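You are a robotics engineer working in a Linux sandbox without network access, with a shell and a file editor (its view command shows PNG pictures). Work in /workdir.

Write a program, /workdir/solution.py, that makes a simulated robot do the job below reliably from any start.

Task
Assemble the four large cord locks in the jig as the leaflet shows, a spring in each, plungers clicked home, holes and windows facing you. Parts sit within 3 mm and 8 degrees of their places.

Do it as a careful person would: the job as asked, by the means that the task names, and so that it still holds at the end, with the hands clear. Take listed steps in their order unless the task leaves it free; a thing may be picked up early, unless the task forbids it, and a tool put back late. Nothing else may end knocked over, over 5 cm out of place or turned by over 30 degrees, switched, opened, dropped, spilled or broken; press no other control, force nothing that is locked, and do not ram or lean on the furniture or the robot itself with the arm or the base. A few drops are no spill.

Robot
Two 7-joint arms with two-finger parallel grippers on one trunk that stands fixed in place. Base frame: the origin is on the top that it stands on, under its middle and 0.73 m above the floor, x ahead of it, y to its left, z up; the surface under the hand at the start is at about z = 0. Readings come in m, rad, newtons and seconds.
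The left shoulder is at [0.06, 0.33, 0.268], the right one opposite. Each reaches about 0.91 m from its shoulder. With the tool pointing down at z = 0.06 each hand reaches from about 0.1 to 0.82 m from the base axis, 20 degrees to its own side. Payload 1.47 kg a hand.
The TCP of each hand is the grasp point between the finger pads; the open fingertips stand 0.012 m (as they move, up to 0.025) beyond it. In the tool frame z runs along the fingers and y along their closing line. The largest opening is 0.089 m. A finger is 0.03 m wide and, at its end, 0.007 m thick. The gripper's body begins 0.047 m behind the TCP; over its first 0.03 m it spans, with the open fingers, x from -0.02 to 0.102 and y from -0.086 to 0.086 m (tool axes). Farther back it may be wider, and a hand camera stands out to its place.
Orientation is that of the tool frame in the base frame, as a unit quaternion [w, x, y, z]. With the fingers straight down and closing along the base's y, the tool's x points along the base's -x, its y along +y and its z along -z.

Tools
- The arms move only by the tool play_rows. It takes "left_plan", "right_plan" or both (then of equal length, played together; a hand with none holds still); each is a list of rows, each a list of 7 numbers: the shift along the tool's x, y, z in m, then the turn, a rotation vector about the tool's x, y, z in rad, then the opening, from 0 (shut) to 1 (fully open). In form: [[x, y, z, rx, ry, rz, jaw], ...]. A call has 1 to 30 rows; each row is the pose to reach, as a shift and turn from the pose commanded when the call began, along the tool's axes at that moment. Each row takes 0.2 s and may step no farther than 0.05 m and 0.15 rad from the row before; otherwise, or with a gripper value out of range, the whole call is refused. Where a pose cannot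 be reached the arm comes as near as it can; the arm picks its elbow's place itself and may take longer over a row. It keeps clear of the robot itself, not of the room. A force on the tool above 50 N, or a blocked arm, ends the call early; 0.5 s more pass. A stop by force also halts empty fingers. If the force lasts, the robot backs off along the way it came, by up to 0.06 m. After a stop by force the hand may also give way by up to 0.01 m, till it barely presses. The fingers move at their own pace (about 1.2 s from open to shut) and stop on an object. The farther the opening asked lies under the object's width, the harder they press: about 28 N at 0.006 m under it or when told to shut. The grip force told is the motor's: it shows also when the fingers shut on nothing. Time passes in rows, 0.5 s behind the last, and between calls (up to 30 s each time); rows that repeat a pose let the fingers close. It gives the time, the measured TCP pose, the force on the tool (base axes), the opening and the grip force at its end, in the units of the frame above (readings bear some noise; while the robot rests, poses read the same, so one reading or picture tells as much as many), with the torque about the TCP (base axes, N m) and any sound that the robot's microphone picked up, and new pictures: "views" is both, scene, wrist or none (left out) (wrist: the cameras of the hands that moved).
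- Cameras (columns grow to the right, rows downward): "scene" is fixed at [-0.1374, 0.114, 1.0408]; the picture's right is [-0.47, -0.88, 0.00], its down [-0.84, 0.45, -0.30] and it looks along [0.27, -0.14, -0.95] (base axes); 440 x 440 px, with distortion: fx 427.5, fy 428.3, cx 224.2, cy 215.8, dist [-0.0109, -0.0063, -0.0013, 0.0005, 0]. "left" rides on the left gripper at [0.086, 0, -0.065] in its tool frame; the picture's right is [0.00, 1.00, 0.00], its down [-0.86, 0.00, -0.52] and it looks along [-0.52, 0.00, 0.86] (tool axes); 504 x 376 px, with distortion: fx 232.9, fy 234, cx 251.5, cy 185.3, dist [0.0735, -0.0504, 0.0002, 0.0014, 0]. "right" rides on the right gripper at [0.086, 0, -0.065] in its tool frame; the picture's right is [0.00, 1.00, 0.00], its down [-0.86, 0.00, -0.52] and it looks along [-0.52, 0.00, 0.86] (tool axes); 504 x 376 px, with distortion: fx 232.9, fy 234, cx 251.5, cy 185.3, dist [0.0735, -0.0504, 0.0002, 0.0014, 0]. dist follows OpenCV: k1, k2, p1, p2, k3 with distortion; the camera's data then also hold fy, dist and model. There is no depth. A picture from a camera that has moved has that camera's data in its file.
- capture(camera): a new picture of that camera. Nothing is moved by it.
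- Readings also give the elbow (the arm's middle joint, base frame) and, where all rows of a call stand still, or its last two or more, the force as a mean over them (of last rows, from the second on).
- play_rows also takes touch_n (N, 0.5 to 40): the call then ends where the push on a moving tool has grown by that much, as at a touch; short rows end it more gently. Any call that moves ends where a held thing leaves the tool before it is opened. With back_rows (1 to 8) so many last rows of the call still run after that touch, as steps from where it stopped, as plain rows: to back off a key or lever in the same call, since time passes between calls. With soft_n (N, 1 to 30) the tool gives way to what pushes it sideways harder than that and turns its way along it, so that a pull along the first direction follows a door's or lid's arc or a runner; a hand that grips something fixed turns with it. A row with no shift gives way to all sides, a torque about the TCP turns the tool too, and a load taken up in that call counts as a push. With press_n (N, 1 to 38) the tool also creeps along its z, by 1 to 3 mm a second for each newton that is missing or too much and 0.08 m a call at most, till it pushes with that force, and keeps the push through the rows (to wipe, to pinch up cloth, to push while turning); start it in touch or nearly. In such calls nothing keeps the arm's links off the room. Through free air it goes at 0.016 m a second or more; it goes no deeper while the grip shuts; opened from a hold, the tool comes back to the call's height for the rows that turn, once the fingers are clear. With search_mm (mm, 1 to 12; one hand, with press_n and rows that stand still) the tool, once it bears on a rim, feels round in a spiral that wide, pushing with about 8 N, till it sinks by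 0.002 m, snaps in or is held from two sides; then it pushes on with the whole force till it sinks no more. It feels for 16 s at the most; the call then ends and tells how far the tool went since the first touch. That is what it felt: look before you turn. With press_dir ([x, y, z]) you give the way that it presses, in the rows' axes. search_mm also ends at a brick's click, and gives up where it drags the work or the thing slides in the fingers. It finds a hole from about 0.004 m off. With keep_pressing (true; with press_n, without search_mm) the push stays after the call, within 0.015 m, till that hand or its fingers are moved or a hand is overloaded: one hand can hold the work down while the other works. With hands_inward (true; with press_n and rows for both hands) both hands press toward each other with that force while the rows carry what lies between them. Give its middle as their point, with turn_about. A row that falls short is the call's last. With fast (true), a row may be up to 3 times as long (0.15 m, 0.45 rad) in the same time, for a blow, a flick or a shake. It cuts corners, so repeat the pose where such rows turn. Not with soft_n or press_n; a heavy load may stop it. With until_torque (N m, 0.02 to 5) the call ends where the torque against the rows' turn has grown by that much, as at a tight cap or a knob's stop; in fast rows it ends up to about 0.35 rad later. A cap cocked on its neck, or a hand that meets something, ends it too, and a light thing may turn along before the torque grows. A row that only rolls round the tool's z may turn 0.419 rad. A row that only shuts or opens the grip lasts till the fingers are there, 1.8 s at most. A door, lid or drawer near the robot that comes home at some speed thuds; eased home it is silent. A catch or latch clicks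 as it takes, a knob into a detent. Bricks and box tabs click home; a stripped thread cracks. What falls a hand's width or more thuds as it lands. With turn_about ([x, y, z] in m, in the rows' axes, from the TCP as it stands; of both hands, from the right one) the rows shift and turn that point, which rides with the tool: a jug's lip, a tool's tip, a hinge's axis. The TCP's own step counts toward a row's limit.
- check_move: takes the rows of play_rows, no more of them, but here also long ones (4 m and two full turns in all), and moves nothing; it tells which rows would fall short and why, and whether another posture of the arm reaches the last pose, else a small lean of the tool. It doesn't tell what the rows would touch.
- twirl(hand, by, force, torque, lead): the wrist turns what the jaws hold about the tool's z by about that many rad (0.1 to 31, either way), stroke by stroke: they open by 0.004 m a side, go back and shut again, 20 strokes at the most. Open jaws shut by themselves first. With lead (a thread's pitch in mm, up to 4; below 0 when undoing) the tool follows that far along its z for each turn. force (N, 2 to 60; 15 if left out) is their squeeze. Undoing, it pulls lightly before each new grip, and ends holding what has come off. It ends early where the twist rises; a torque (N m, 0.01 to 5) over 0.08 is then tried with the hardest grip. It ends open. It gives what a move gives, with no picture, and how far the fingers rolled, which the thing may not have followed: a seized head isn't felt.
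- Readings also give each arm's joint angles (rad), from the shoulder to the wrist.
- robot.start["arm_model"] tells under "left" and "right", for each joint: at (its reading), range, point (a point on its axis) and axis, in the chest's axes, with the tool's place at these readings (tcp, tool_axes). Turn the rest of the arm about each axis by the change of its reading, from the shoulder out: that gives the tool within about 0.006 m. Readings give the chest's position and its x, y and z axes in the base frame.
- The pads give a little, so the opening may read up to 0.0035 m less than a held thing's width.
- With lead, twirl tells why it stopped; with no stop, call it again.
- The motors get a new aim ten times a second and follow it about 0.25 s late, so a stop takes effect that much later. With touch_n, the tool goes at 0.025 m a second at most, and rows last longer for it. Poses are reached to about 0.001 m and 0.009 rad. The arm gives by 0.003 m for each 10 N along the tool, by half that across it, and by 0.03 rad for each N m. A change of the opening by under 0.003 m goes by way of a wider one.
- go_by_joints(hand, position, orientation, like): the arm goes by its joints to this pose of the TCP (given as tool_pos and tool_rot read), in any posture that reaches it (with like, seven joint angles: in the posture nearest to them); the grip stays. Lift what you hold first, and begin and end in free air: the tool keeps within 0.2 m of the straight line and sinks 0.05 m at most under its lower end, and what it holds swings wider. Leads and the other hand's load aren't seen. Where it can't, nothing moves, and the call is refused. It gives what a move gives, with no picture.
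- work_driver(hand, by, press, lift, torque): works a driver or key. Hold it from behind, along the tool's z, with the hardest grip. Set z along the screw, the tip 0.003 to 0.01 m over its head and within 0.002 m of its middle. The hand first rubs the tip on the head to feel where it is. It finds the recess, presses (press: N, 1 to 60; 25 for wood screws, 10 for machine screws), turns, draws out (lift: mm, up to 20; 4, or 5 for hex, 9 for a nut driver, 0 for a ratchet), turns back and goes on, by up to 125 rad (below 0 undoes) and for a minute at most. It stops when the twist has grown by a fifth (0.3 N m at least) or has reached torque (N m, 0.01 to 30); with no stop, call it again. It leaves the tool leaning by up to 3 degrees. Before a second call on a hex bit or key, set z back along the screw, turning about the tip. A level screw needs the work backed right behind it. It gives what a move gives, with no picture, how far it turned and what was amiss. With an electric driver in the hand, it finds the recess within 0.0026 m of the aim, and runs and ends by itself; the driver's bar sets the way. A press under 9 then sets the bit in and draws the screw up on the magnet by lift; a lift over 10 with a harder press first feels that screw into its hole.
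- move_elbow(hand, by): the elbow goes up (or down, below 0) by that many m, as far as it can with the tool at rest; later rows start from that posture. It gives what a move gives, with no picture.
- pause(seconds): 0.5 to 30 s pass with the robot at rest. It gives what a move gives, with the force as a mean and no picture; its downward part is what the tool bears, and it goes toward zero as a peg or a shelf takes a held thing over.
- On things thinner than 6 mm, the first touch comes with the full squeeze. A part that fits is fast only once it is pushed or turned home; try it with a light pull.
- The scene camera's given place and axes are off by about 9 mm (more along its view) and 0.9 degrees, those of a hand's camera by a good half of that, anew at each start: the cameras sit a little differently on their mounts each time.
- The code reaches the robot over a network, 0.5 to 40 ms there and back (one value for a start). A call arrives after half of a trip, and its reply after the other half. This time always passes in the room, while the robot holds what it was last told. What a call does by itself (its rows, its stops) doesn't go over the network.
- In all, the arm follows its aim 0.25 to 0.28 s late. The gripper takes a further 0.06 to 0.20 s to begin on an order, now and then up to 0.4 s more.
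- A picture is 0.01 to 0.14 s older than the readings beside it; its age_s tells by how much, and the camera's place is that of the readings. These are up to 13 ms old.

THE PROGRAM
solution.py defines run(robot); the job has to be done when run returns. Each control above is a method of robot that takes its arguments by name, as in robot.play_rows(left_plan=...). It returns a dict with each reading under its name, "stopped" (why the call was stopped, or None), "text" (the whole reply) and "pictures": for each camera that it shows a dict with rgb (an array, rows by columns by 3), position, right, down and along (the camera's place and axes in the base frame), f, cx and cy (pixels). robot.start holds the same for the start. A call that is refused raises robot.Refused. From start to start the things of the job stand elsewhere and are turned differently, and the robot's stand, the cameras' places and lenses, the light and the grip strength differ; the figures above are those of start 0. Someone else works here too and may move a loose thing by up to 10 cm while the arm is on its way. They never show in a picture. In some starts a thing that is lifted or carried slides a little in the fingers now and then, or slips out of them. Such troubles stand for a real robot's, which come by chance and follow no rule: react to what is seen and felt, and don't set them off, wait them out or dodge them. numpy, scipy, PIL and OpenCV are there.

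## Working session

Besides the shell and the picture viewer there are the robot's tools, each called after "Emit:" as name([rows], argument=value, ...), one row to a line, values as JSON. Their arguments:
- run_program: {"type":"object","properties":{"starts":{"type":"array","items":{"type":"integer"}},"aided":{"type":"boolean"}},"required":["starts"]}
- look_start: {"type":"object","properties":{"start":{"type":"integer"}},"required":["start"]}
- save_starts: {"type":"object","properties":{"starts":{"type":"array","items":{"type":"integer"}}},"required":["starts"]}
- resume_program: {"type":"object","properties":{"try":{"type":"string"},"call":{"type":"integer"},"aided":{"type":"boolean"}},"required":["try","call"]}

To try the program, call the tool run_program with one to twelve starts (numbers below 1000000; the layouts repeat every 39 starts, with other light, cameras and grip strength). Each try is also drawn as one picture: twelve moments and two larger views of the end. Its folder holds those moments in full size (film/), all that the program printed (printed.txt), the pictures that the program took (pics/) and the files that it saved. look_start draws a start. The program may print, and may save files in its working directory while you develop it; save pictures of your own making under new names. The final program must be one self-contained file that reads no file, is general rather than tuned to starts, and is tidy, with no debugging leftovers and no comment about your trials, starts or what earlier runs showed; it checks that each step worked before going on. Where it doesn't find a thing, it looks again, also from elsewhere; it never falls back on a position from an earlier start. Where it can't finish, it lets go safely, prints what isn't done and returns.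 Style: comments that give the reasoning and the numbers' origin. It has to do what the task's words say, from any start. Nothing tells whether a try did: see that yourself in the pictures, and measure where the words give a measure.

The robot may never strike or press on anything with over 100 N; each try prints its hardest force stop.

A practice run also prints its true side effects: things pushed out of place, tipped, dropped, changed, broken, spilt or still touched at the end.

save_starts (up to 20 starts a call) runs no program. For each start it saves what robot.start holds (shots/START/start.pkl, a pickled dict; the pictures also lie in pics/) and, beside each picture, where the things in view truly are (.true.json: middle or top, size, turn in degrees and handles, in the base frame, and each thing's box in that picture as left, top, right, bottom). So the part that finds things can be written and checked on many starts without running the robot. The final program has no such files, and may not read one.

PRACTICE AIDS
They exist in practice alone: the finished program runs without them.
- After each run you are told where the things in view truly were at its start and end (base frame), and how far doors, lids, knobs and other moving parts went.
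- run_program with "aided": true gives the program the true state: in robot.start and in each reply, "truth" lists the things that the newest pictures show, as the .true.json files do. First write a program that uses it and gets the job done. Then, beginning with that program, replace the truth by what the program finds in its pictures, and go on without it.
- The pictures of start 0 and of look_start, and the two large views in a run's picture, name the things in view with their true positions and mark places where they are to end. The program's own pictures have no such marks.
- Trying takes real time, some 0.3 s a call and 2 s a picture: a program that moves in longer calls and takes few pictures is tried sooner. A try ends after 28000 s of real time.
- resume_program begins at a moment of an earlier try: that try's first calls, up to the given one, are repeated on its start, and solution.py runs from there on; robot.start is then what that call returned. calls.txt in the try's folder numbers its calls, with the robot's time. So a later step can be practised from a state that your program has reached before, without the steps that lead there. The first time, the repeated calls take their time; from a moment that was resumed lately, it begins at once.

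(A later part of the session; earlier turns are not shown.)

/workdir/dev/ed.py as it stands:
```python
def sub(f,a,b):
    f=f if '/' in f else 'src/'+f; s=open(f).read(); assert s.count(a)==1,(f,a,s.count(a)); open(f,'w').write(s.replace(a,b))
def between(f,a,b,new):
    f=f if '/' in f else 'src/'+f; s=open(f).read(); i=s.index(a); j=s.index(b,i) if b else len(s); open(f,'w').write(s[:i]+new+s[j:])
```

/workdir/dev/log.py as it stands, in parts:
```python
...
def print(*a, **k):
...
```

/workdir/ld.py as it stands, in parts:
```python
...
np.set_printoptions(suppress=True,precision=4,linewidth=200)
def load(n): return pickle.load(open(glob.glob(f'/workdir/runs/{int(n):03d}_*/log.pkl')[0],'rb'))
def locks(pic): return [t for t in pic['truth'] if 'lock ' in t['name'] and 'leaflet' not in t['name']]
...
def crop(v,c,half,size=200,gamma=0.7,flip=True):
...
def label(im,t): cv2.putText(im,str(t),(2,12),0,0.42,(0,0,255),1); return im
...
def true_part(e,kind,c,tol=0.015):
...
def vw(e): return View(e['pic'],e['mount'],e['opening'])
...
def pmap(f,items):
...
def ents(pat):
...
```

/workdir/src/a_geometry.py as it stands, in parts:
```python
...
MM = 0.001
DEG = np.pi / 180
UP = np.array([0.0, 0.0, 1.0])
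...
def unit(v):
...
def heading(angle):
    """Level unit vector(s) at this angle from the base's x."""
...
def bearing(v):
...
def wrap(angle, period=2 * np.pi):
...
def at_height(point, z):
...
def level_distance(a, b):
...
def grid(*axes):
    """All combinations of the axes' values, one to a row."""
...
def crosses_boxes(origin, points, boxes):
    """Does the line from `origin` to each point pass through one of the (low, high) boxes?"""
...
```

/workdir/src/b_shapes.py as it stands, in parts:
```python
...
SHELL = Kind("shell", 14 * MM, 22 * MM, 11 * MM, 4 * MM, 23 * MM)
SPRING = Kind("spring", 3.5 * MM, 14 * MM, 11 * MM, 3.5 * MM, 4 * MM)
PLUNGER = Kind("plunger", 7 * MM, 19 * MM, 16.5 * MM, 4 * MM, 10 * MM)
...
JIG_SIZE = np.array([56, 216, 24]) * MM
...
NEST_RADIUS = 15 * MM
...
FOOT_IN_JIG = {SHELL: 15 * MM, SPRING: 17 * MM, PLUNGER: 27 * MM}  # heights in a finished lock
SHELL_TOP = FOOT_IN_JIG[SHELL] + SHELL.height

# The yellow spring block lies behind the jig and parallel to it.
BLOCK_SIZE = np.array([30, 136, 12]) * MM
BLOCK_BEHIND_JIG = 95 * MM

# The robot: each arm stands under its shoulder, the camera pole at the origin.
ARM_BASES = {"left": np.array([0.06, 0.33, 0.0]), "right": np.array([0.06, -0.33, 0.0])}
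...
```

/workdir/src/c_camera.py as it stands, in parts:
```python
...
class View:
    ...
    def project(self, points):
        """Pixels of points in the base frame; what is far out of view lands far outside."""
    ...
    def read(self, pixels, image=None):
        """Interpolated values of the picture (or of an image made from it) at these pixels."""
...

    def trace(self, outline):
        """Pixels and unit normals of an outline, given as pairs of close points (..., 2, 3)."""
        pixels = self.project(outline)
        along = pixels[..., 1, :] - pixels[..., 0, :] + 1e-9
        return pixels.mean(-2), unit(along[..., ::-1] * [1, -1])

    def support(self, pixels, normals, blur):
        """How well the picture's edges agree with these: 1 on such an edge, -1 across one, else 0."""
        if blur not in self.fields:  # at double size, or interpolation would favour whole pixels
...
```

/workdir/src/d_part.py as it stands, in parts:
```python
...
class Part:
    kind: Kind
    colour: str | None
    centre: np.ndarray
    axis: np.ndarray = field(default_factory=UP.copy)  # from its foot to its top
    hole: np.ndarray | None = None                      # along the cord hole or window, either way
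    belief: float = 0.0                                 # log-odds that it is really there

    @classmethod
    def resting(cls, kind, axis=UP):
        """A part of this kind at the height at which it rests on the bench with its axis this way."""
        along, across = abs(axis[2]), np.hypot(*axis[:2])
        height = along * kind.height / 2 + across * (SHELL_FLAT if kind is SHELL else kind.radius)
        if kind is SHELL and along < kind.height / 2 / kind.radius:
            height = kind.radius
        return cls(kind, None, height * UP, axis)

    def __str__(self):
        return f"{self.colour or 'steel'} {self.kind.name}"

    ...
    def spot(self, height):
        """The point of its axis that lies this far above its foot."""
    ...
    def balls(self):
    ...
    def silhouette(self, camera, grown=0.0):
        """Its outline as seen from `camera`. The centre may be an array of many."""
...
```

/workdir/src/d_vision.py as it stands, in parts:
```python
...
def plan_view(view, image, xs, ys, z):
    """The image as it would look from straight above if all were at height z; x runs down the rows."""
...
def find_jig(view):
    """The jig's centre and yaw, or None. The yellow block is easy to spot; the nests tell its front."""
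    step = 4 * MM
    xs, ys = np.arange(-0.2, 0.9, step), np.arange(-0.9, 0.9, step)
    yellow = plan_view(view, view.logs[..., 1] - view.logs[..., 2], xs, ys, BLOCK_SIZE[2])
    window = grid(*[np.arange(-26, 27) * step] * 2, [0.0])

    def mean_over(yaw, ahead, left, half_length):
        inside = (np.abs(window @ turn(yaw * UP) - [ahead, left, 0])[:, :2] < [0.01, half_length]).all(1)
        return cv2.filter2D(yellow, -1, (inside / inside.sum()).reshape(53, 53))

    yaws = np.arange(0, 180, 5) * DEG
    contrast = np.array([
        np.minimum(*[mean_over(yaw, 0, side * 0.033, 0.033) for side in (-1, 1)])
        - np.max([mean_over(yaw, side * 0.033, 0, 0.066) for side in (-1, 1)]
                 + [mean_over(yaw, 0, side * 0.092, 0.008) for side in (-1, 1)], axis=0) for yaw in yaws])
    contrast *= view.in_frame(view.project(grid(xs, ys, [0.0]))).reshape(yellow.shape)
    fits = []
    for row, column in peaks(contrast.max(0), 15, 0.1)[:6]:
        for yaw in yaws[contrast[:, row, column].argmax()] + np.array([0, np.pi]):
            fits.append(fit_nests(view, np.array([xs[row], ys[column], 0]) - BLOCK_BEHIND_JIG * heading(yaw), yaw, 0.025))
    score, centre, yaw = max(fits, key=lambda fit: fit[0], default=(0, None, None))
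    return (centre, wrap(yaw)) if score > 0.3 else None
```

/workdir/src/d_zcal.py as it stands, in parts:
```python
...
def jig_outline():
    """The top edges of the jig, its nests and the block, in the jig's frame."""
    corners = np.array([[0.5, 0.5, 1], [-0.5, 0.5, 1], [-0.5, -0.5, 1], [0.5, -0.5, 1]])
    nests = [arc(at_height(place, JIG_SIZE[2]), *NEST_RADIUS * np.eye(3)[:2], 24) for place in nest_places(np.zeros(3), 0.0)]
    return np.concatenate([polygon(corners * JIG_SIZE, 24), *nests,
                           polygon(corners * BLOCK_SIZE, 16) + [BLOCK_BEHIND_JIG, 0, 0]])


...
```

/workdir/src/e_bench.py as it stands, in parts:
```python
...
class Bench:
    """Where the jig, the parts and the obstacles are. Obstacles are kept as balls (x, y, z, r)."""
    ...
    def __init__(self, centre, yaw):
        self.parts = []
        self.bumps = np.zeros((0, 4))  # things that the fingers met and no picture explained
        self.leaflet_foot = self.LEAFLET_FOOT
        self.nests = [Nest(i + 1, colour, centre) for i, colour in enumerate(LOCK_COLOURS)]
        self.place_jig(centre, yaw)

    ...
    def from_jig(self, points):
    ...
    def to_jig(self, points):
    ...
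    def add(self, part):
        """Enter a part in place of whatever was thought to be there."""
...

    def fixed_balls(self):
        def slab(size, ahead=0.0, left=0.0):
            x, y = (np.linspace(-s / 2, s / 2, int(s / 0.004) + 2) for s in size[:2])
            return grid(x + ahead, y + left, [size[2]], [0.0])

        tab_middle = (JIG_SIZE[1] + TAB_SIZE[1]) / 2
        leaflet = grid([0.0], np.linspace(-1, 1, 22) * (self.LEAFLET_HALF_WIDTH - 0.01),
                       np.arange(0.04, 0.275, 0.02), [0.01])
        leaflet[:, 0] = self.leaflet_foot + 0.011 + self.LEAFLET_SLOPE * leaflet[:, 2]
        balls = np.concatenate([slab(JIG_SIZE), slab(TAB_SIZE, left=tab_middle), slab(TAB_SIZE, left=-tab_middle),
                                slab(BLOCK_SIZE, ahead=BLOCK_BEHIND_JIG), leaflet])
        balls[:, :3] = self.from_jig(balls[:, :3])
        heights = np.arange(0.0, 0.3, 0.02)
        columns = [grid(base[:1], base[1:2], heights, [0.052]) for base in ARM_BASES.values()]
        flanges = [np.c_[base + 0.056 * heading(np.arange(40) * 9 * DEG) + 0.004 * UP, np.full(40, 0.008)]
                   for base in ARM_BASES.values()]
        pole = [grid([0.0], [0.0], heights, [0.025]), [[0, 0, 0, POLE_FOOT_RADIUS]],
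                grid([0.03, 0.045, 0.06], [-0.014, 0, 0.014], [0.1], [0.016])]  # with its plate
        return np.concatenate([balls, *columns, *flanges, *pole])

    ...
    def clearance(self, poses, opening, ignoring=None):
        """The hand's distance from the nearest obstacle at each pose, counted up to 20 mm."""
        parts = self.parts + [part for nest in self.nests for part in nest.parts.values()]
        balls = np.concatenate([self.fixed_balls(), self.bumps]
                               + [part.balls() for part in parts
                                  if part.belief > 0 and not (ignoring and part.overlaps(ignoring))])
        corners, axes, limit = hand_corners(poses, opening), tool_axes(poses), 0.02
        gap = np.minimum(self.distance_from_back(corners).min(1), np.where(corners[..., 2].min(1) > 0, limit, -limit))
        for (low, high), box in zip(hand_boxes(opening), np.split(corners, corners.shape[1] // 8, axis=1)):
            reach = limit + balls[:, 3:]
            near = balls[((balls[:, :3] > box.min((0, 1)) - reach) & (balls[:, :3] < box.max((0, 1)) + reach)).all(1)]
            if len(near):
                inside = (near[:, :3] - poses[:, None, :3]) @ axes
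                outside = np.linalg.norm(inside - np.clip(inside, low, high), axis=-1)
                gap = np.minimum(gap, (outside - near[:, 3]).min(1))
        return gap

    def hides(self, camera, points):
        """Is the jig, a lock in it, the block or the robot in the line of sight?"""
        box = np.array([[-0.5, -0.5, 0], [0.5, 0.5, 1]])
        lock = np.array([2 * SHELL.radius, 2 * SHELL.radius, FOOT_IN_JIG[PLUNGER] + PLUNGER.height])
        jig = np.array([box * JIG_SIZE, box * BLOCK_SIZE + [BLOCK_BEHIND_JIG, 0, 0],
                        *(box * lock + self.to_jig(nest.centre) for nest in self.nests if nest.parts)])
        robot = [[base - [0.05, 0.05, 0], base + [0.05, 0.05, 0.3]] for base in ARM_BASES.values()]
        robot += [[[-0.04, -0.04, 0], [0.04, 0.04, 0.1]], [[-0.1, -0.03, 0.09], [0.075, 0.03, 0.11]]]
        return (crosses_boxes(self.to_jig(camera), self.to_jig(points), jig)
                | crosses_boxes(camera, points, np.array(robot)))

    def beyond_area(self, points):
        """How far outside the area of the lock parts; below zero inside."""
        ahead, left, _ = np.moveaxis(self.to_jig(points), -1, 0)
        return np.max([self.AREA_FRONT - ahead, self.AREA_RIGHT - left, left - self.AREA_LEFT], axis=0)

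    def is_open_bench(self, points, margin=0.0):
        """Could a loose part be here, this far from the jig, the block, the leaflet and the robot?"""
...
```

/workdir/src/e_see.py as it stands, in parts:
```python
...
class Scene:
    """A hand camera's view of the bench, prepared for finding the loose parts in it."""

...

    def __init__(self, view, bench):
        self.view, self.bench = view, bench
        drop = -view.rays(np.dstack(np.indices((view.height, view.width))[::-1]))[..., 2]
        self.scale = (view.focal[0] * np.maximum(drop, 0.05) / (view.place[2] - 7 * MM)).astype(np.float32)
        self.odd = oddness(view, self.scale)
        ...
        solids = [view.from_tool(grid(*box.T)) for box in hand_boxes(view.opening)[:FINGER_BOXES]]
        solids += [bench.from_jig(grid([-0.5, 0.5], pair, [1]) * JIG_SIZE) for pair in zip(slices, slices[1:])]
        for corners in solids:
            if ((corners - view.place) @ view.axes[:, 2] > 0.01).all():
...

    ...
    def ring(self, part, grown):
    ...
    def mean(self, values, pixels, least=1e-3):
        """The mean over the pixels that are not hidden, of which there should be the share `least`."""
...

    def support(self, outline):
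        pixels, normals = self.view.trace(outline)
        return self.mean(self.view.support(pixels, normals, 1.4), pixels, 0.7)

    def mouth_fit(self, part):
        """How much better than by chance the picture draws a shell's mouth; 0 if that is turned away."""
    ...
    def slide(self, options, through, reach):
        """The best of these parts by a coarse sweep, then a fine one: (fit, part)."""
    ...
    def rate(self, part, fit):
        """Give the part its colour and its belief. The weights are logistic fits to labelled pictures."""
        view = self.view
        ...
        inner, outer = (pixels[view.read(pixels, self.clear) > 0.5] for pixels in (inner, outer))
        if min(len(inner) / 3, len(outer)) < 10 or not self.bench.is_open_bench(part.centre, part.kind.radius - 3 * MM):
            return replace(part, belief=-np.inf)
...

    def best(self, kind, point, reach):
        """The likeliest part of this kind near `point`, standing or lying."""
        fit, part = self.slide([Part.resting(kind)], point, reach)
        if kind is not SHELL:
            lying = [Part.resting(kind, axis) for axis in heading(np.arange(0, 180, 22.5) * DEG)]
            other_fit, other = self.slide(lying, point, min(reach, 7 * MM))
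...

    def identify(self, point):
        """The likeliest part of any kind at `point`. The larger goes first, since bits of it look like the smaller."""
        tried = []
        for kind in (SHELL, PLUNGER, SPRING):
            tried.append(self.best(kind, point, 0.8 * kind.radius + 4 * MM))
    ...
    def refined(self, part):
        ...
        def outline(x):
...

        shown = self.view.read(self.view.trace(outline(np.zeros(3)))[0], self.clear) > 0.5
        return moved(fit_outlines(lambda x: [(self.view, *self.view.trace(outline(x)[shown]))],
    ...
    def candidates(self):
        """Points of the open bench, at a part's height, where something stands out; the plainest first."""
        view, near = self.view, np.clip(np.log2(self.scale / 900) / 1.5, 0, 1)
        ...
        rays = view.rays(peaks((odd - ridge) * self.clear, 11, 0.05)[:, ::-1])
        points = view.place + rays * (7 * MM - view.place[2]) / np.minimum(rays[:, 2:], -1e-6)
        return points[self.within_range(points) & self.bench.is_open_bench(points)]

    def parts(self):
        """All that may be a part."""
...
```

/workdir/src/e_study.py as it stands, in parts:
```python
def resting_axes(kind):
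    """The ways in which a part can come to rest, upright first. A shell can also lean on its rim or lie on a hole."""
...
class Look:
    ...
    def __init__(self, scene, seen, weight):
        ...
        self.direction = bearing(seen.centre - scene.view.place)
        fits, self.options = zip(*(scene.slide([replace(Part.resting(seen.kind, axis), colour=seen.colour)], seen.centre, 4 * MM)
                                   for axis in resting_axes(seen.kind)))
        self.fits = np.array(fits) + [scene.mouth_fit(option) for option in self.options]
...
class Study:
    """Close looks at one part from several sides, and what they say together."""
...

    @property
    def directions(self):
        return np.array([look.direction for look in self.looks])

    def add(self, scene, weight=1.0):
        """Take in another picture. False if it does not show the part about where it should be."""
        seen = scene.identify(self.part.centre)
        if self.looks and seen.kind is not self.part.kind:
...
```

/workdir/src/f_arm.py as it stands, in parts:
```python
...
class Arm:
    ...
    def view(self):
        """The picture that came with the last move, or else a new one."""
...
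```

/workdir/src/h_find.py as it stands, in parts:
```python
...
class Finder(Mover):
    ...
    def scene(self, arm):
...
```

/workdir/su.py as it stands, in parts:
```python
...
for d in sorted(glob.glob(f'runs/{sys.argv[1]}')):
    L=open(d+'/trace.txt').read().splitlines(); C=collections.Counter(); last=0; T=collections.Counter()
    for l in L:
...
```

```bash
cd /workdir && cat > q5.py <<'E'
from ld import *
import re
for d in sorted(glob.glob('runs/0[12]*')):
    f=d+'/trace.txt' if os.path.exists(d+'/trace.txt') else d+'/printed.txt'
    T=open(f).read().splitlines()
    try: L=pickle.load(open(d+'/log.pkl','rb'))
    except: continue
    for k,l in enumerate(T):
        if re.search(r'drop_spring/(let_go/)?set_jaw',l):
            prev=[x for x in T[max(k-4,0):k] if ' o ' in x][-1]; n=int(l.split()[0]); p=np.array(re.search(r'\] \S+ t\d+ [lr] \d+ \[([^]]*)\]',prev)[1].split(),float)/1000
            g=re.search(r' o (\S+)( g \S+)?',prev)[0]; res=None; off=None
            for e in L:
                if e['n']>n and res is None:
                    t=[t for t in locks(e['pic']) if 'spring' in t['name'] and level_distance(t['centre'],p)<0.012 and t['centre'][2]<0.035]
                    if t: res=t[0]['tilt']
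                if n-4<e['n']<n:
                    t=[t for t in locks(e['pic']) if level_distance(t['centre'],p)<0.012]; a=[x for x in t if 'spring' in x['name']]; b=[x for x in t if 'shell' in x['name']]
                    if a and b: off=((np.array(a[-1]['centre'])-b[0]['centre'])[:2]*1000).round().astype(int),a[-1]['tilt']
            print(d[5:].replace('_start',':'),f'z{p[2]*1000:.0f}',g,off,'->',res)
E
python q5.py | sed 's/array//' | paste - - | cut -c1-170
```

```text
010:47 z62  o 0.0063 (([1, 0]), 0) -> 18	010:47 z63  o 0.0063 (([0, 0]), 1) -> 0
010:47 z63  o 0.0068 (([1, 0]), 0) -> 0	010:47 z62  o 0.0069 (([0, 0]), 0) -> 0
010:61 z63  o 0.0067 (([-2,  0]), 0) -> 0	010:61 z63  o 0.0068 (([0, 1]), 0) -> 0
011:41 z63  o 0.0062 (([-1,  0]), 0) -> 0	011:41 z63  o 0.0069 (([-1, -1]), 0) -> 39
011:41 z63  o 0.0067 (([0, 0]), 0) -> 0	011:41 z64  o 0.0065 (([1, 0]), 0) -> 0
011:55 z62  o 0.007 (([-2, -1]), 0) -> 0	011:55 z63  o 0.0066 (([-1, -1]), 0) -> 2
011:55 z62  o 0.0064 (([ 0, -1]), 0) -> 0	011:55 z63  o 0.0062 (([ 1, -1]), 0) -> 25
011:60 z62  o 0.0065 (([-1,  0]), 0) -> 0	011:60 z62  o 0.0067 (([-1,  0]), 1) -> 25
011:60 z63  o 0.0068 (([-1,  0]), 0) -> 0	011:60 z62  o 0.0069 (([ 1, -1]), 90) -> None
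011:62 z62  o 0.0069 (([0, 0]), 0) -> 0	011:62 z62  o 0.0068 (([0, 0]), 1) -> 0
011:62 z62  o 0.0066 (([1, 1]), 1) -> 0	011:62 z62  o 0.0069 (([-1,  1]), 1) -> 0
017:42 z63  o 0.0069 g 18.8 (([-2, -2]), 1) -> 0	017:44 z63  o 0.0069 g 5.3 (([-1,  0]), 2) -> 0
017:44 z76  o 0.0068 g 24.5 (([0, 0]), 1) -> 42	017:44 z63  o 0.0063 g 24.9 (([0, 1]), 1) -> 40
017:46 z62  o 0.0069 g 3.7 (([-1,  1]), 1) -> 0	017:46 z74  o 0.007 g 3.8 (([-1,  1]), 1) -> 0
017:46 z62  o 0.007 g 3.2 (([1, 1]), 0) -> 0	017:46 z74  o 0.0067 g 3.9 (([1, 0]), 0) -> 0
017:48 z62  o 0.0068 g 4.0 (([-1,  0]), 0) -> 0	017:48 z75  o 0.0064 g 5.9 (([ 2, -1]), 0) -> 0
017:48 z62  o 0.0065 g 5.0 (([-1,  0]), 0) -> 0	017:48 z74  o 0.0067 g 23.6 (([0, 0]), 1) -> 0
019:52 z63  o 0.0062 g 25.3 (([0, 0]), 0) -> 0	019:52 z73  o 0.0068 g 7.9 (([0, 1]), 1) -> 0
019:52 z63  o 0.0063 g 26.5 (([ 2, -1]), 0) -> 0	019:57 z63  o 0.007 g 24.8 (([-1,  0]), 0) -> 19
019:57 z75  o 0.006 g 25.5 (([ 0, -1]), 0) -> 0	019:57 z63  o 0.0065 g 8.1 (([ 0, -1]), 0) -> 0
019:57 z74  o 0.0066 g 26.4 (([-2,  1]), 179) -> 180	019:60 z64  o 0.007 g 8.5 (([0, 0]), 0) -> 0
019:60 z75  o 0.007 g 4.8 (([ 1, -1]), 0) -> 0	019:60 z63  o 0.0069 g 4.6 (([1, 1]), 0) -> 23
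019:61 z64  o 0.0064 g 8.6 (([0, 1]), 0) -> 0	019:61 z76  o 0.0069 g 24.6 (([0, 0]), 1) -> 0
019:61 z63  o 0.0065 g 7.4 (([0, 0]), 1) -> 34	019:61 z75  o 0.0069 g 6.1 (([-1,  0]), 0) -> 0
019:63 z64  o 0.0069 g 25.7 (([0, 0]), 0) -> 0	019:63 z75  o 0.007 g 26.3 (([0, 0]), 1) -> 0
019:63 z64  o 0.0066 g 8.6 (([-1,  2]), 1) -> 22	019:63 z75  o 0.0069 g 8.1 (([-1,  1]), 0) -> 0
```

```bash
cd /workdir && cat > /tmp/e4.py <<'E'
import sys; sys.path.insert(0,'dev')
from ed import *
sub('b_shapes.py','''SHELL_TOP = FOOT_IN_JIG[SHELL] + SHELL.height
''','''NEST_FLOOR, JIG_TOP = FOOT_IN_JIG[SHELL], JIG_SIZE[2]
SHELL_TOP = NEST_FLOOR + SHELL.height
''')
sub('b_shapes.py','''BLOCK_BEHIND_JIG = 95 * MM
''','''BLOCK_BEHIND_JIG, BLOCK_TOP = 95 * MM, BLOCK_SIZE[2]
''')
for f in ('d_vision.py','d_zcal.py'):
    s=open('src/'+f).read().replace('JIG_SIZE[2]','JIG_TOP').replace('BLOCK_SIZE[2]','BLOCK_TOP'); open('src/'+f,'w').write(s)
sub('d_part.py','''really there

    @classmethod
    def resting(cls, kind, axis=UP):
        """A part of this kind at the height at which it rests on the bench with its axis this way."""''','''really there
    floor: float = 0.0                                  # the height of what it rests on

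    @classmethod
    def resting(cls, kind, axis=UP, floor=0.0):
        """A part of this kind at the height at which it rests with its axis this way."""''')
sub('d_part.py','return cls(kind, None, height * UP, axis)','return cls(kind, None, (floor + height) * UP, axis, floor=floor)')
sub('d_part.py','''    @property
    def tilt(self):''','''    @property
    def ground(self):
        """The height of the surface round it."""
        return JIG_TOP if self.floor == NEST_FLOOR else self.floor

    @property
    def tilt(self):''')
# bench
sub('e_bench.py','''    def fixed_balls(self):''','''    def fixed_balls(self, ground):
        """The top at the height `ground` is left out: grasps keep off it as they keep off the bench."""''')
sub('e_bench.py','''        balls[:, :3] = self.from_jig(balls[:, :3])
''','''        balls = np.c_[self.from_jig(balls[:, :3]), balls[:, 3]][balls[:, 2] != ground]
''')
sub('e_bench.py','''        balls = np.concatenate([self.fixed_balls(), self.bumps]
''','''        balls = np.concatenate([self.fixed_balls(ignoring.ground if ignoring else 0.0)]
''')
sub('e_bench.py','''        self.bumps = np.zeros((0, 4))  # things that the fingers met and no picture explained
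''','')
between('e_bench.py','    def hides','    def beyond_area','''    def lock_boxes(self):
        """What stands in the nests, as (low, high) boxes in the jig's frame."""
        return [self.to_jig(nest.centre) + np.array([[-1, -1, 0], [1, 1, 0]]) * part.kind.radius
                + np.outer([-0.5, 0.5], part.kind.height * UP) + part.centre[2] * UP
                for nest in self.nests for part in nest.parts.values()]

    def hides(self, camera, points):
        """Is the jig, a lock in it, the block or the robot in the line of sight?"""
        box = np.array([[-0.5, -0.5, 0], [0.5, 0.5, 1]])
        jig = np.array([box * JIG_SIZE, box * BLOCK_SIZE + [BLOCK_BEHIND_JIG, 0, 0], *self.lock_boxes()])
        robot = [[base - [0.05, 0.05, 0], base + [0.05, 0.05, 0.3]] for base in ARM_BASES.values()]
        robot += [[[-0.04, -0.04, 0], [0.04, 0.04, 0.1]], [[-0.1, -0.03, 0.09], [0.075, 0.03, 0.11]]]
        return (crosses_boxes(self.to_jig(camera), self.to_jig(points), jig)
                | crosses_boxes(camera, points, np.array(robot)))

''')
open('src/e_bench.py','a').write('''
    def has_floor(self, points, floor, margin=0.0):
        """Could a loose part rest here at this height: on the bench, on the block, on the jig or in a nest?"""
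        if floor == 0:
            return self.is_open_bench(points, margin)
        local = self.to_jig(points)
        from_nests = np.min([level_distance(points, nest.centre) for nest in self.nests], axis=0)
        if floor == NEST_FLOOR:
            return from_nests < 6 * MM
        if floor == BLOCK_TOP:
            return (np.abs(local - [BLOCK_BEHIND_JIG, 0, 0])[..., :2] < BLOCK_SIZE[:2] / 2).all(-1)
        return (np.abs(local)[..., :2] < JIG_SIZE[:2] / 2).all(-1) & (from_nests > NEST_RADIUS)
''')
# scene
sub('e_see.py','''    """A hand camera's view of the bench, prepared for finding the loose parts in it."""''','''    """A hand camera's view, prepared for finding the loose parts that rest at the height `floor`."""''')
sub('e_see.py','''    def __init__(self, view, bench):
        self.view, self.bench = view, bench''','''    def __init__(self, view, bench, floor=0.0):
        self.view, self.bench, self.floor = view, bench, floor''')
sub('e_see.py','(view.place[2] - 7 * MM))','(view.place[2] - floor - 7 * MM))')
sub('e_see.py','''        solids += [bench.from_jig(grid([-0.5, 0.5], pair, [1]) * JIG_SIZE) for pair in zip(slices, slices[1:])]
''','''        if floor == 0:
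            solids += [bench.from_jig(grid([-0.5, 0.5], pair, [1]) * JIG_SIZE) for pair in zip(slices, slices[1:])]
''')
sub('e_see.py','not self.bench.is_open_bench(part.centre, part.kind.radius - 3 * MM)','not self.bench.has_floor(part.centre, self.floor, part.kind.radius - 3 * MM)')
sub('e_see.py','self.slide([Part.resting(kind)], point, reach)','self.slide([Part.resting(kind, UP, self.floor)], point, reach)')
sub('e_see.py','Part.resting(kind, axis) for axis in heading','Part.resting(kind, axis, self.floor) for axis in heading')
sub('e_see.py','"""Points of the open bench, at a part\'s height,','"""Points over the floor, at a part\'s height,')
sub('e_see.py','rays * (7 * MM - view.place[2])','rays * (self.floor + 7 * MM - view.place[2])')
sub('e_see.py','self.bench.is_open_bench(points)]','self.bench.has_floor(points, self.floor)]')
sub('e_study.py','''        fits, self.options = zip(*(scene.slide([replace(Part.resting(seen.kind, axis), colour=seen.colour)], seen.centre, 4 * MM)
                                   for axis in resting_axes(seen.kind)))''','''        ways = [replace(Part.resting(seen.kind, axis, seen.floor), colour=seen.colour) for axis in resting_axes(seen.kind)]
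        fits, self.options = zip(*(scene.slide([way], seen.centre, 4 * MM) for way in ways))''')
E
python /tmp/e4.py && cat > q6.py <<'E'
from ld import *
def work(a):
    r,i,e=a; b=Bench(*e['jig']); v=vw(e); o=[]
    sc=Scene(v,b,NEST_FLOOR)
    for n in b.nests:
        if abs(n.number-e['nest'])>1 or n.number<e['nest']: continue
        t=true_part(e,'shell',n.centre); s=Study(Part(SHELL,None,at_height(n.centre,.026),floor=NEST_FLOOR)); ok=s.add(sc); p=s.part
        if t: o.append(f"{p} b{s.looks[0].seen.belief if ok else -9:.0f} t{p.tilt/DEG:.0f}/{t['tilt']} d{((p.centre-n.centre)*1000)[:2].round(1)} y{wrap(bearing(p.hole)/DEG-90-t['yaw'],180) if p.hole is not None else 99:.1f} h{s.hole_score:.2f}")
        else: q=sc.identify(at_height(n.centre,.026)); o.append(f'EMPTY {q.kind.name[:2]}{q.belief:.0f}')
    return f"{r[2:3]}:{r[-2:]} "+' | '.join(o)
print('\n'.join(pmap(work,[a for a in ents('01[789]_*') if a[2]['tag']=='seat_shell/look_at'])))
E
python q6.py | sed 's/shell //; s/  */ /g' | paste - - | cut -c1-200
```

```text
9:52 black b9 t0/2 d[-0.8 1.1] y-1.9 h0.46 | EMPTY sp-10	9:52 beige b3 t0/0 d[-0.6 -0.3] y0.0 h0.77 | EMPTY sp-11
9:52 black b6 t0/0 d[-1.7 0.5] y-0.7 h0.58 | EMPTY sp-11	9:52 steel b-9 t0/0 d[0. 0.] y99.0 h0.00
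9:54 black b9 t0/0 d[-1.7 -1.8] y-0.5 h0.47 | EMPTY pl-3	9:54 beige b1 t35/36 d[-0.2 1.1] y99.0 h0.00 | EMPTY pl-4
9:57 black b10 t0/0 d[-1.8 -1.1] y-0.9 h0.56 | EMPTY pl-4	9:57 steel b-9 t0/0 d[0. 0.] y99.0 h0.00 | EMPTY pl-5
9:57 black b11 t0/0 d[-1.9 0.3] y-1.5 h0.62 | EMPTY pl-5	9:57 beige b8 t0/0 d[-0.9 -0.2] y0.1 h0.76
9:60 black b10 t0/0 d[-1. -0.4] y0.2 h0.62 | EMPTY pl-4	9:60 beige b9 t0/0 d[-1.5 0.4] y0.0 h0.70 | EMPTY pl-2
9:60 black b9 t0/0 d[-1.6 -0.8] y0.2 h0.60 | EMPTY pl-3	9:60 beige b6 t0/0 d[-0.7 0.4] y0.6 h0.73
9:61 black b8 t0/0 d[0.3 0.3] y0.2 h0.58 | EMPTY pl-3	9:61 beige b7 t0/0 d[0.4 0.5] y-0.9 h0.76 | EMPTY pl-5
9:61 black b10 t0/0 d[0.9 0.9] y-0.1 h0.58 | EMPTY pl-5	9:61 beige b11 t0/0 d[1.5 0.9] y0.8 h0.77
9:63 black b10 t0/0 d[-1.6 -0.5] y-0.9 h0.55 | EMPTY pl-2	9:63 beige b8 t0/0 d[-0.8 0.1] y-0.3 h0.72 | EMPTY pl-3
9:63 black b12 t0/0 d[-0.7 -0.8] y-1.1 h0.60 | EMPTY pl-3	9:63 beige b7 t0/0 d[-1.2 -0.3] y-0.0 h0.79
```

```bash
cd /workdir && cat > /tmp/e5.py <<'E'
import sys; sys.path.insert(0,'dev')
from ed import *
sub('e_see.py','''    def support(self, outline):
        pixels, normals = self.view.trace(outline)
''','''    def trace(self, outline):
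        """As the view's, but what a nest hides below its rim is put outside the picture."""
        pixels, normals = self.view.trace(outline)
        return np.where((outline[..., 0, 2:] < JIG_TOP) & (self.floor == NEST_FLOOR), -1, pixels), normals

    def support(self, outline):
        pixels, normals = self.trace(outline)
''')
sub('e_see.py','shown = self.view.read(self.view.trace(outline(np.zeros(3)))[0], self.clear) > 0.5','shown = self.view.read(self.trace(outline(np.zeros(3)))[0], self.clear) > 0.5')
E
python /tmp/e5.py; python q6.py | sed 's/shell //; s/  */ /g' | paste - - | cut -c1-200
```

```text
9:52 black b9 t0/2 d[-0.9 1. ] y-1.2 h0.46 | EMPTY sp-10	9:52 beige b5 t0/0 d[-0.4 -0.4] y0.1 h0.73 | EMPTY sp-8
9:52 black b9 t0/0 d[-1.1 0.6] y-1.0 h0.62 | EMPTY sp-10	9:52 steel b-9 t0/0 d[0. 0.] y99.0 h0.00
9:54 black b11 t0/0 d[-1.1 -1.8] y0.7 h0.46 | EMPTY sp-10	9:54 beige b-1 t35/36 d[1.8 0.9] y99.0 h0.00 | EMPTY pl-4
9:57 black b10 t0/0 d[-1.5 -1.1] y-0.7 h0.59 | EMPTY sp-9	9:57 beige b8 t0/0 d[-2.4 0.6] y0.5 h0.70 | EMPTY sp-10
9:57 black b10 t0/0 d[-1.8 0.2] y-1.0 h0.64 | EMPTY sp-8	9:57 beige b8 t0/0 d[-0.8 -0.2] y0.0 h0.78
9:60 black b8 t0/0 d[-1.1 -0.5] y0.4 h0.63 | EMPTY pl-3	9:60 beige b6 t0/0 d[-1.5 0.3] y0.3 h0.69 | EMPTY sp-10
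9:60 black b10 t0/0 d[-1.4 -0.8] y-0.0 h0.62 | EMPTY sh-inf	9:60 beige b5 t0/0 d[-0.6 0.4] y0.7 h0.74
9:61 black b9 t0/0 d[0.1 0.1] y0.2 h0.54 | EMPTY pl-2	9:61 beige b8 t0/0 d[-0.2 0.3] y0.5 h0.70 | EMPTY sp-8
9:61 black b11 t0/0 d[0.7 0.7] y0.2 h0.57 | EMPTY pl-3	9:61 beige b10 t0/0 d[1.5 0.8] y0.6 h0.76
9:63 black b9 t0/0 d[-1.6 -0.6] y-0.7 h0.52 | EMPTY sh-inf	9:63 beige b7 t0/0 d[-0.8 0. ] y-0.1 h0.75 | EMPTY sp-7
9:63 black b10 t0/0 d[-0.7 -0.8] y-1.0 h0.60 | EMPTY sp-6	9:63 beige b5 t0/0 d[-1.2 -0.3] y0.2 h0.78
```

```bash
cd /workdir && cat > q7.py <<'E'
from ld import *
def work(a):
    r,i,e=a; b=Bench(*e['jig']); v=vw(e); o=[]
    sc=Scene(v,b,NEST_FLOOR)
    for n in b.nests:
        if abs(n.number-e['nest'])>1 or n.number<e['nest']: continue
        t=true_part(e,'shell',n.centre); c=at_height(n.centre,.026)
        f,p=sc.slide([Part.resting(SHELL,UP,NEST_FLOOR)],c,.005); q=sc.rate(p,f)
        inner=np.concatenate([sc.ring(p,-s*.014) for s in (.2,.4,.6)])
        o.append(f"{'FULL' if t else 'EMPTY'} f{f:.2f} m{sc.mouth_fit(p):.2f} o{np.percentile(v.read(inner,sc.odd),25):.2f} b{q.belief:.0f}")
    return f"{r[2:3]}:{r[-2:]} "+' | '.join(o)
A=[a for a in ents('01[789]_*') if a[2]['tag']=='seat_shell/look_at']
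print('\n'.join(pmap(work,A)))
cv2.imwrite('v/a.png',np.hstack([crop(vw(e),at_height(Bench(*e['jig']).nests[e['nest']-1].centre,.026),.04,300) for r,i,e in A[1:4]]))
E
python q7.py | paste - - | cut -c1-200
```

```text
9:52 FULL f0.71 m0.11 o0.18 b9 | EMPTY f0.24 m0.13 o0.13 b-inf	9:52 FULL f0.65 m0.22 o0.14 b6 | EMPTY f0.26 m-0.11 o0.12 b-9
9:52 FULL f0.72 m0.12 o0.17 b8 | EMPTY f0.32 m-0.20 o0.08 b-10	9:52 FULL f0.59 m0.18 o0.13 b2
9:54 FULL f0.71 m0.25 o0.21 b11 | EMPTY f0.25 m0.04 o0.07 b-inf	9:54 FULL f0.52 m-0.08 o0.13 b-1 | EMPTY f0.25 m-0.20 o0.06 b-inf
9:57 FULL f0.72 m0.18 o0.22 b11 | EMPTY f0.31 m0.03 o0.10 b-inf	9:57 FULL f0.60 m0.42 o0.18 b8 | EMPTY f0.20 m-0.09 o0.08 b-12
9:57 FULL f0.71 m0.26 o0.22 b11 | EMPTY f0.25 m-0.20 o0.06 b-inf	9:57 FULL f0.69 m0.38 o0.18 b10
9:60 FULL f0.67 m0.31 o0.19 b10 | EMPTY f0.19 m-0.18 o0.07 b-inf	9:60 FULL f0.64 m0.42 o0.15 b7 | EMPTY f0.23 m-0.20 o0.09 b-inf
9:60 FULL f0.69 m0.34 o0.18 b10 | EMPTY f0.22 m-0.23 o0.09 b-inf	9:60 FULL f0.62 m0.36 o0.15 b5
9:61 FULL f0.67 m0.20 o0.21 b10 | EMPTY f0.24 m-0.20 o0.08 b-inf	9:61 FULL f0.66 m0.36 o0.18 b9 | EMPTY f0.15 m-0.20 o0.08 b-inf
9:61 FULL f0.70 m0.17 o0.22 b11 | EMPTY f0.26 m-0.02 o0.08 b-inf	9:61 FULL f0.64 m0.60 o0.18 b10
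9:63 FULL f0.65 m0.25 o0.20 b9 | EMPTY f0.20 m-0.15 o0.06 b-inf	9:63 FULL f0.60 m0.51 o0.18 b8 | EMPTY f0.19 m-0.20 o0.08 b-inf
9:63 FULL f0.68 m0.37 o0.21 b11 | EMPTY f0.21 m-0.09 o0.07 b-13	9:63 FULL f0.58 m0.43 o0.15 b5
```

View /workdir/v/a.png

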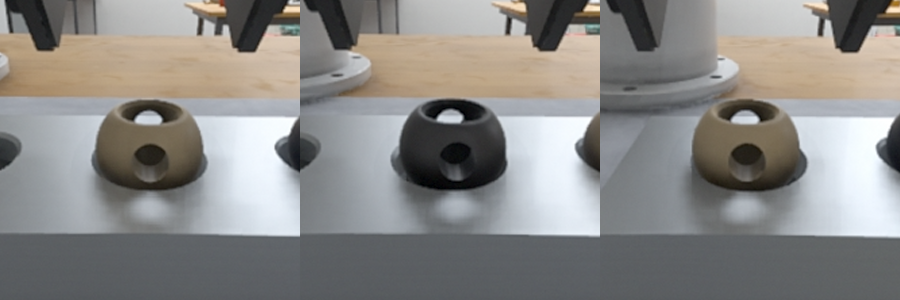

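```bash
cd /workdir && cat > /tmp/e6.py <<'E'
import sys; sys.path.insert(0,'dev')
from ed import *
sub('e_see.py','''        return self.mean(self.view.support(pixels, normals, 1.4), pixels, 0.7)

    def mouth_fit''','''        return self.mean(self.view.support(pixels, normals, 1.4), pixels, 0.55 if self.floor == NEST_FLOOR else 0.7)

    def mouth_fit''')
sub('e_see.py','''        tried = []
        for kind in (SHELL, PLUNGER, SPRING):''','''        if self.floor == NEST_FLOOR:
            return self.best(SHELL, point, 5 * MM)
        tried = []
        for kind in (SHELL, PLUNGER, SPRING):''')
E
python /tmp/e6.py; python q6.py | sed 's/shell //; s/  */ /g' | paste - - - | cut -c1-250; cat > q8.py <<'E'
from ld import *
ims=[]
for r,i,e in ents('01[79]_*'):
    if e['tag'].endswith('look_into') and r[-2:] not in('63','42'):
        c=Bench(*e['jig']).nests[e['nest']-1].centre; t=true_part(e,'spring',c); v=vw(e)
        s=np.arange(-9,9.01,.25)*MM; P=plan_view(v,v.logs,c[0]+s,c[1]+s,.031)
        a=P[...,2]; b=P[...,2]-0.6*P[...,0]
        ims.append(label(cv2.cvtColor(cv2.resize(np.hstack([np.clip((a-2.5)*90,0,255),np.clip((b-.9)*220,0,255)]).astype('uint8'),None,fx=1.4,fy=1.4),cv2.COLOR_GRAY2BGR),f"{r[-2:]} t{t and t['tilt']}"))
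while len(ims)%5: ims.append(0*ims[0])
cv2.imwrite('v/a.png',np.vstack([np.hstack(ims[i:i+5]) for i in range(0,len(ims),5)]))
E
python q8.py
```

```text
9:52 black b12 t0/2 d[-0.9 0.9] y-0.9 h0.48 | EMPTY sh-inf	9:52 beige b9 t0/0 d[-0.4 -0.4] y0.1 h0.73 | EMPTY sh-8	9:52 black b12 t0/0 d[-1.1 0.6] y-1.0 h0.62 | EMPTY sh-8
9:52 beige b5 t0/0 d[-0.8 -1.4] y0.9 h0.81	9:54 black b15 t0/0 d[-1.1 -1.8] y0.6 h0.46 | EMPTY sh-inf	9:54 beige b2 t35/36 d[1.8 0.9] y99.0 h0.00 | EMPTY sh-inf
9:57 black b15 t0/0 d[-1.5 -1.1] y-0.7 h0.59 | EMPTY sh-inf	9:57 beige b11 t0/0 d[-2.4 0.5] y0.6 h0.70 | EMPTY sh-11	9:57 black b15 t0/0 d[-1.8 0.2] y-1.0 h0.64 | EMPTY sh-inf
9:57 beige b13 t0/0 d[-0.8 -0.2] y0.0 h0.78	9:60 black b13 t0/0 d[-1.1 -0.5] y0.3 h0.63 | EMPTY sh-inf	9:60 beige b10 t0/0 d[-1.5 0.3] y0.2 h0.69 | EMPTY sh-inf
9:60 black b13 t0/0 d[-1.4 -0.8] y-0.0 h0.62 | EMPTY sh-inf	9:60 beige b9 t0/0 d[-0.6 0.4] y0.7 h0.74	9:61 black b13 t0/0 d[0.1 0.1] y0.2 h0.54 | EMPTY sh-inf
9:61 beige b12 t0/0 d[-0.2 0.3] y0.5 h0.70 | EMPTY sh-inf	9:61 black b14 t0/0 d[0.7 0.7] y0.2 h0.57 | EMPTY sh-inf	9:61 beige b13 t0/0 d[1.5 0.8] y0.6 h0.77
9:63 black b12 t0/0 d[-1.6 -0.6] y-0.7 h0.52 | EMPTY sh-inf	9:63 beige b11 t0/0 d[-0.8 0. ] y-0.1 h0.75 | EMPTY sh-inf	9:63 black b15 t0/0 d[-0.7 -0.8] y-1.0 h0.61 | EMPTY sh-12
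9:63 beige b8 t0/0 d[-1.2 -0.3] y0.2 h0.78		
```

View /workdir/v/a.png

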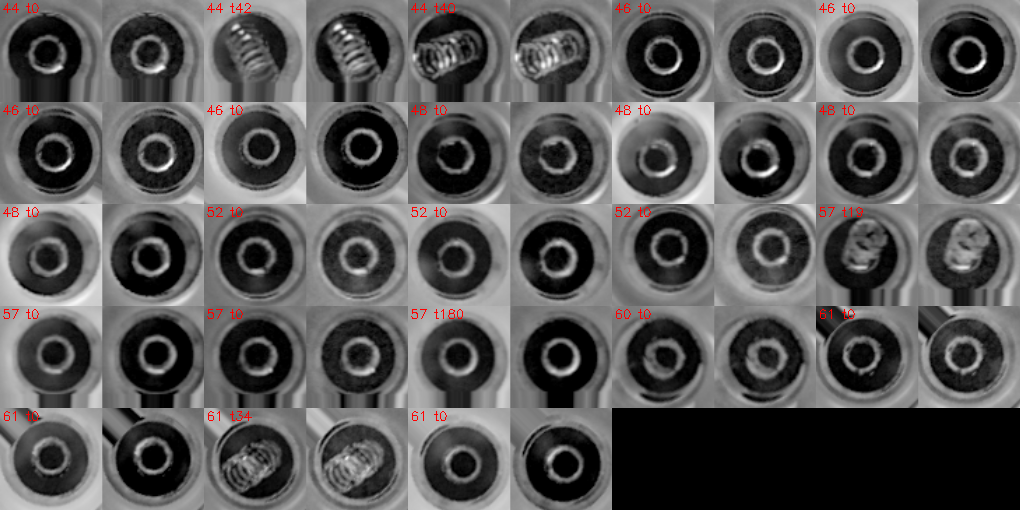

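```bash
cd /workdir && cat > src/e_tell.py <<'E'


# ---------------------------------------------------------------- seeing into a seated shell

def see_spring(view, nest):
    """The spring that a look from straight above shows in the shell, or None.

    One that stands is a light ring with the dark bore inside and all round it; one that leans is a bar.
    """
    steel = view.logs[..., 2] - 0.3 * view.logs[..., 0]  # blue tells it from the shade in a beige bore too
    spring = Part.resting(SPRING, UP, FOOT_IN_JIG[SPRING])
    shifts, ways = np.arange(-3, 3.1, 0.25) * MM, heading(np.arange(24) * 15 * DEG)
    middles = nest.centre + grid(shifts, shifts, [spring.spot(SPRING.height)[2]])

    def level(percentile, *radii):
        rings = np.concatenate([radius * MM * ways for radius in radii])
        return np.percentile(view.read(view.project(middles[:, None] + rings), steel), percentile, axis=1)

    ring = level(25, 3) - np.maximum(level(75, 0.6, 1.2), level(85, 4.8, 5.4))
    spring.centre = spring.centre + nest.centre
    spring.belief = ring.max()
    if ring.max() > 0.03:
        return spring
    middle = middles[np.argmax(level(30, 7.9) - level(40, 6.5))]
    disc = grid(*[np.arange(-6, 6.1, 0.25) * MM] * 2, [0.0])
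    disc = disc[np.linalg.norm(disc, axis=1) < 6 * MM]
    values = view.read(view.project(middle + disc), steel)
    bar = disc[values > np.percentile(values, 15) + 0.3]
    spring.floor = len(bar) / len(disc)
    if len(bar) < 0.2 * len(disc):
        return None
    return replace(spring, axis=unit(UP + np.linalg.eigh(bar.T @ bar)[1][:, -1]))


def see_plunger(scene, nest):
    """The plunger that a look from the side shows in the shell, or None. Its height is taken against the shell's."""
    _, shell = scene.slide([Part.resting(SHELL, UP, NEST_FLOOR)], nest.parts[SHELL].centre, 4 * MM)
    home = Part.resting(PLUNGER, UP, FOOT_IN_JIG[PLUNGER])
    centres = at_height(shell.centre, home.centre[2]) + np.arange(-2, 12, 0.25)[:, None] * MM * UP
    outline = replace(home, centre=centres).silhouette(scene.view.place)
    fits = scene.support(outline[:, outline[0, :, :, 2].min(-1) > centres[0, 2] + 1 * MM])  # the cap
    return replace(home, centre=centres[np.argmax(fits)], colour=nest.colour, belief=fits.max()) if fits.max() > -1 else None
E
cat > q9.py <<'E'
from ld import *
pat=sys.argv[1]; o=[]
for r,i,e in ents(pat):
    b=Bench(*e['jig']); n=e['nest'] and b.nests[e['nest']-1]
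    if e['tag'].endswith('look_into') and r not in('019_start63','017_start42'):
        t=true_part(e,'spring',n.centre); s=see_spring(vw(e),n)
        o.append(f"{r[-2:]} t{t and t['tilt']}:"+('None' if s is None else f"{s.belief:.2f}"+('' if s.upright else f" bar{s.floor:.2f} {bearing(s.axis)/DEG:.0f}")))
print(' | '.join(o)); o=[]
for r,i,e in ents(pat):
    b=Bench(*e['jig']); n=e['nest'] and b.nests[e['nest']-1]
    if e['tag'].endswith('look_at'):
        n.parts[SHELL]=Part(SHELL,None,at_height(n.centre,.026)); t=true_part(e,'plunger',n.centre); p=see_plunger(Scene(vw(e),b,NEST_FLOOR),n)
        o.append(f"{r[-2:]} {t and t['centre'][2]}:{p.centre[2]*1000:.1f} {p.belief:.2f}")
print(' | '.join(o))
E
python q9.py '01[79]_*'
```

```text
44 t0:0.66 | 44 t42:-0.25 bar0.56 -151 | 44 t40:-0.25 bar0.48 115 | 46 t0:0.83 | 46 t0:0.61 | 46 t0:0.78 | 46 t0:0.63 | 48 t0:0.58 | 48 t0:0.30 | 48 t0:0.68 | 48 t0:0.42 | 52 t0:0.64 | 52 t0:0.67 | 52 t0:0.67 | 57 t19:-0.08 bar0.47 153 | 57 t0:0.56 | 57 t0:0.65 | 57 t180:0.65 | 60 t0:0.74 | 61 t0:0.70 | 61 t0:0.41 | 61 t34:0.00 bar0.46 128 | 61 t0:0.44
52 None:46.2 0.28 | 52 None:46.8 0.29 | 52 None:46.2 0.33 | 52 None:46.2 0.49 | 54 None:44.8 0.36 | 54 None:48.2 0.31 | 57 None:43.5 0.24 | 57 None:46.8 0.28 | 57 None:44.0 0.16 | 57 None:41.0 0.34 | 57 0.037:37.2 0.91 | 57 0.037:37.2 0.76 | 57 0.037:37.2 0.89 | 57 0.037:37.2 0.88 | 60 None:47.2 0.20 | 60 None:41.5 0.30 | 60 None:46.8 0.23 | 60 None:48.2 0.27 | 61 None:48.2 0.32 | 61 None:46.5 0.31 | 61 None:48.2 0.31 | 61 None:42.7 0.20 | 61 0.037:37.0 0.89 | 61 0.037:37.2 0.85 | 61 0.037:37.2 0.90 | 61 0.037:37.0 0.82 | 63 None:43.8 0.24 | 63 None:47.0 0.16 | 63 None:45.5 0.42 | 63 None:46.2 0.25 | 63 0.037:37.5 0.84 | 63 0.037:37.2 0.84
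```

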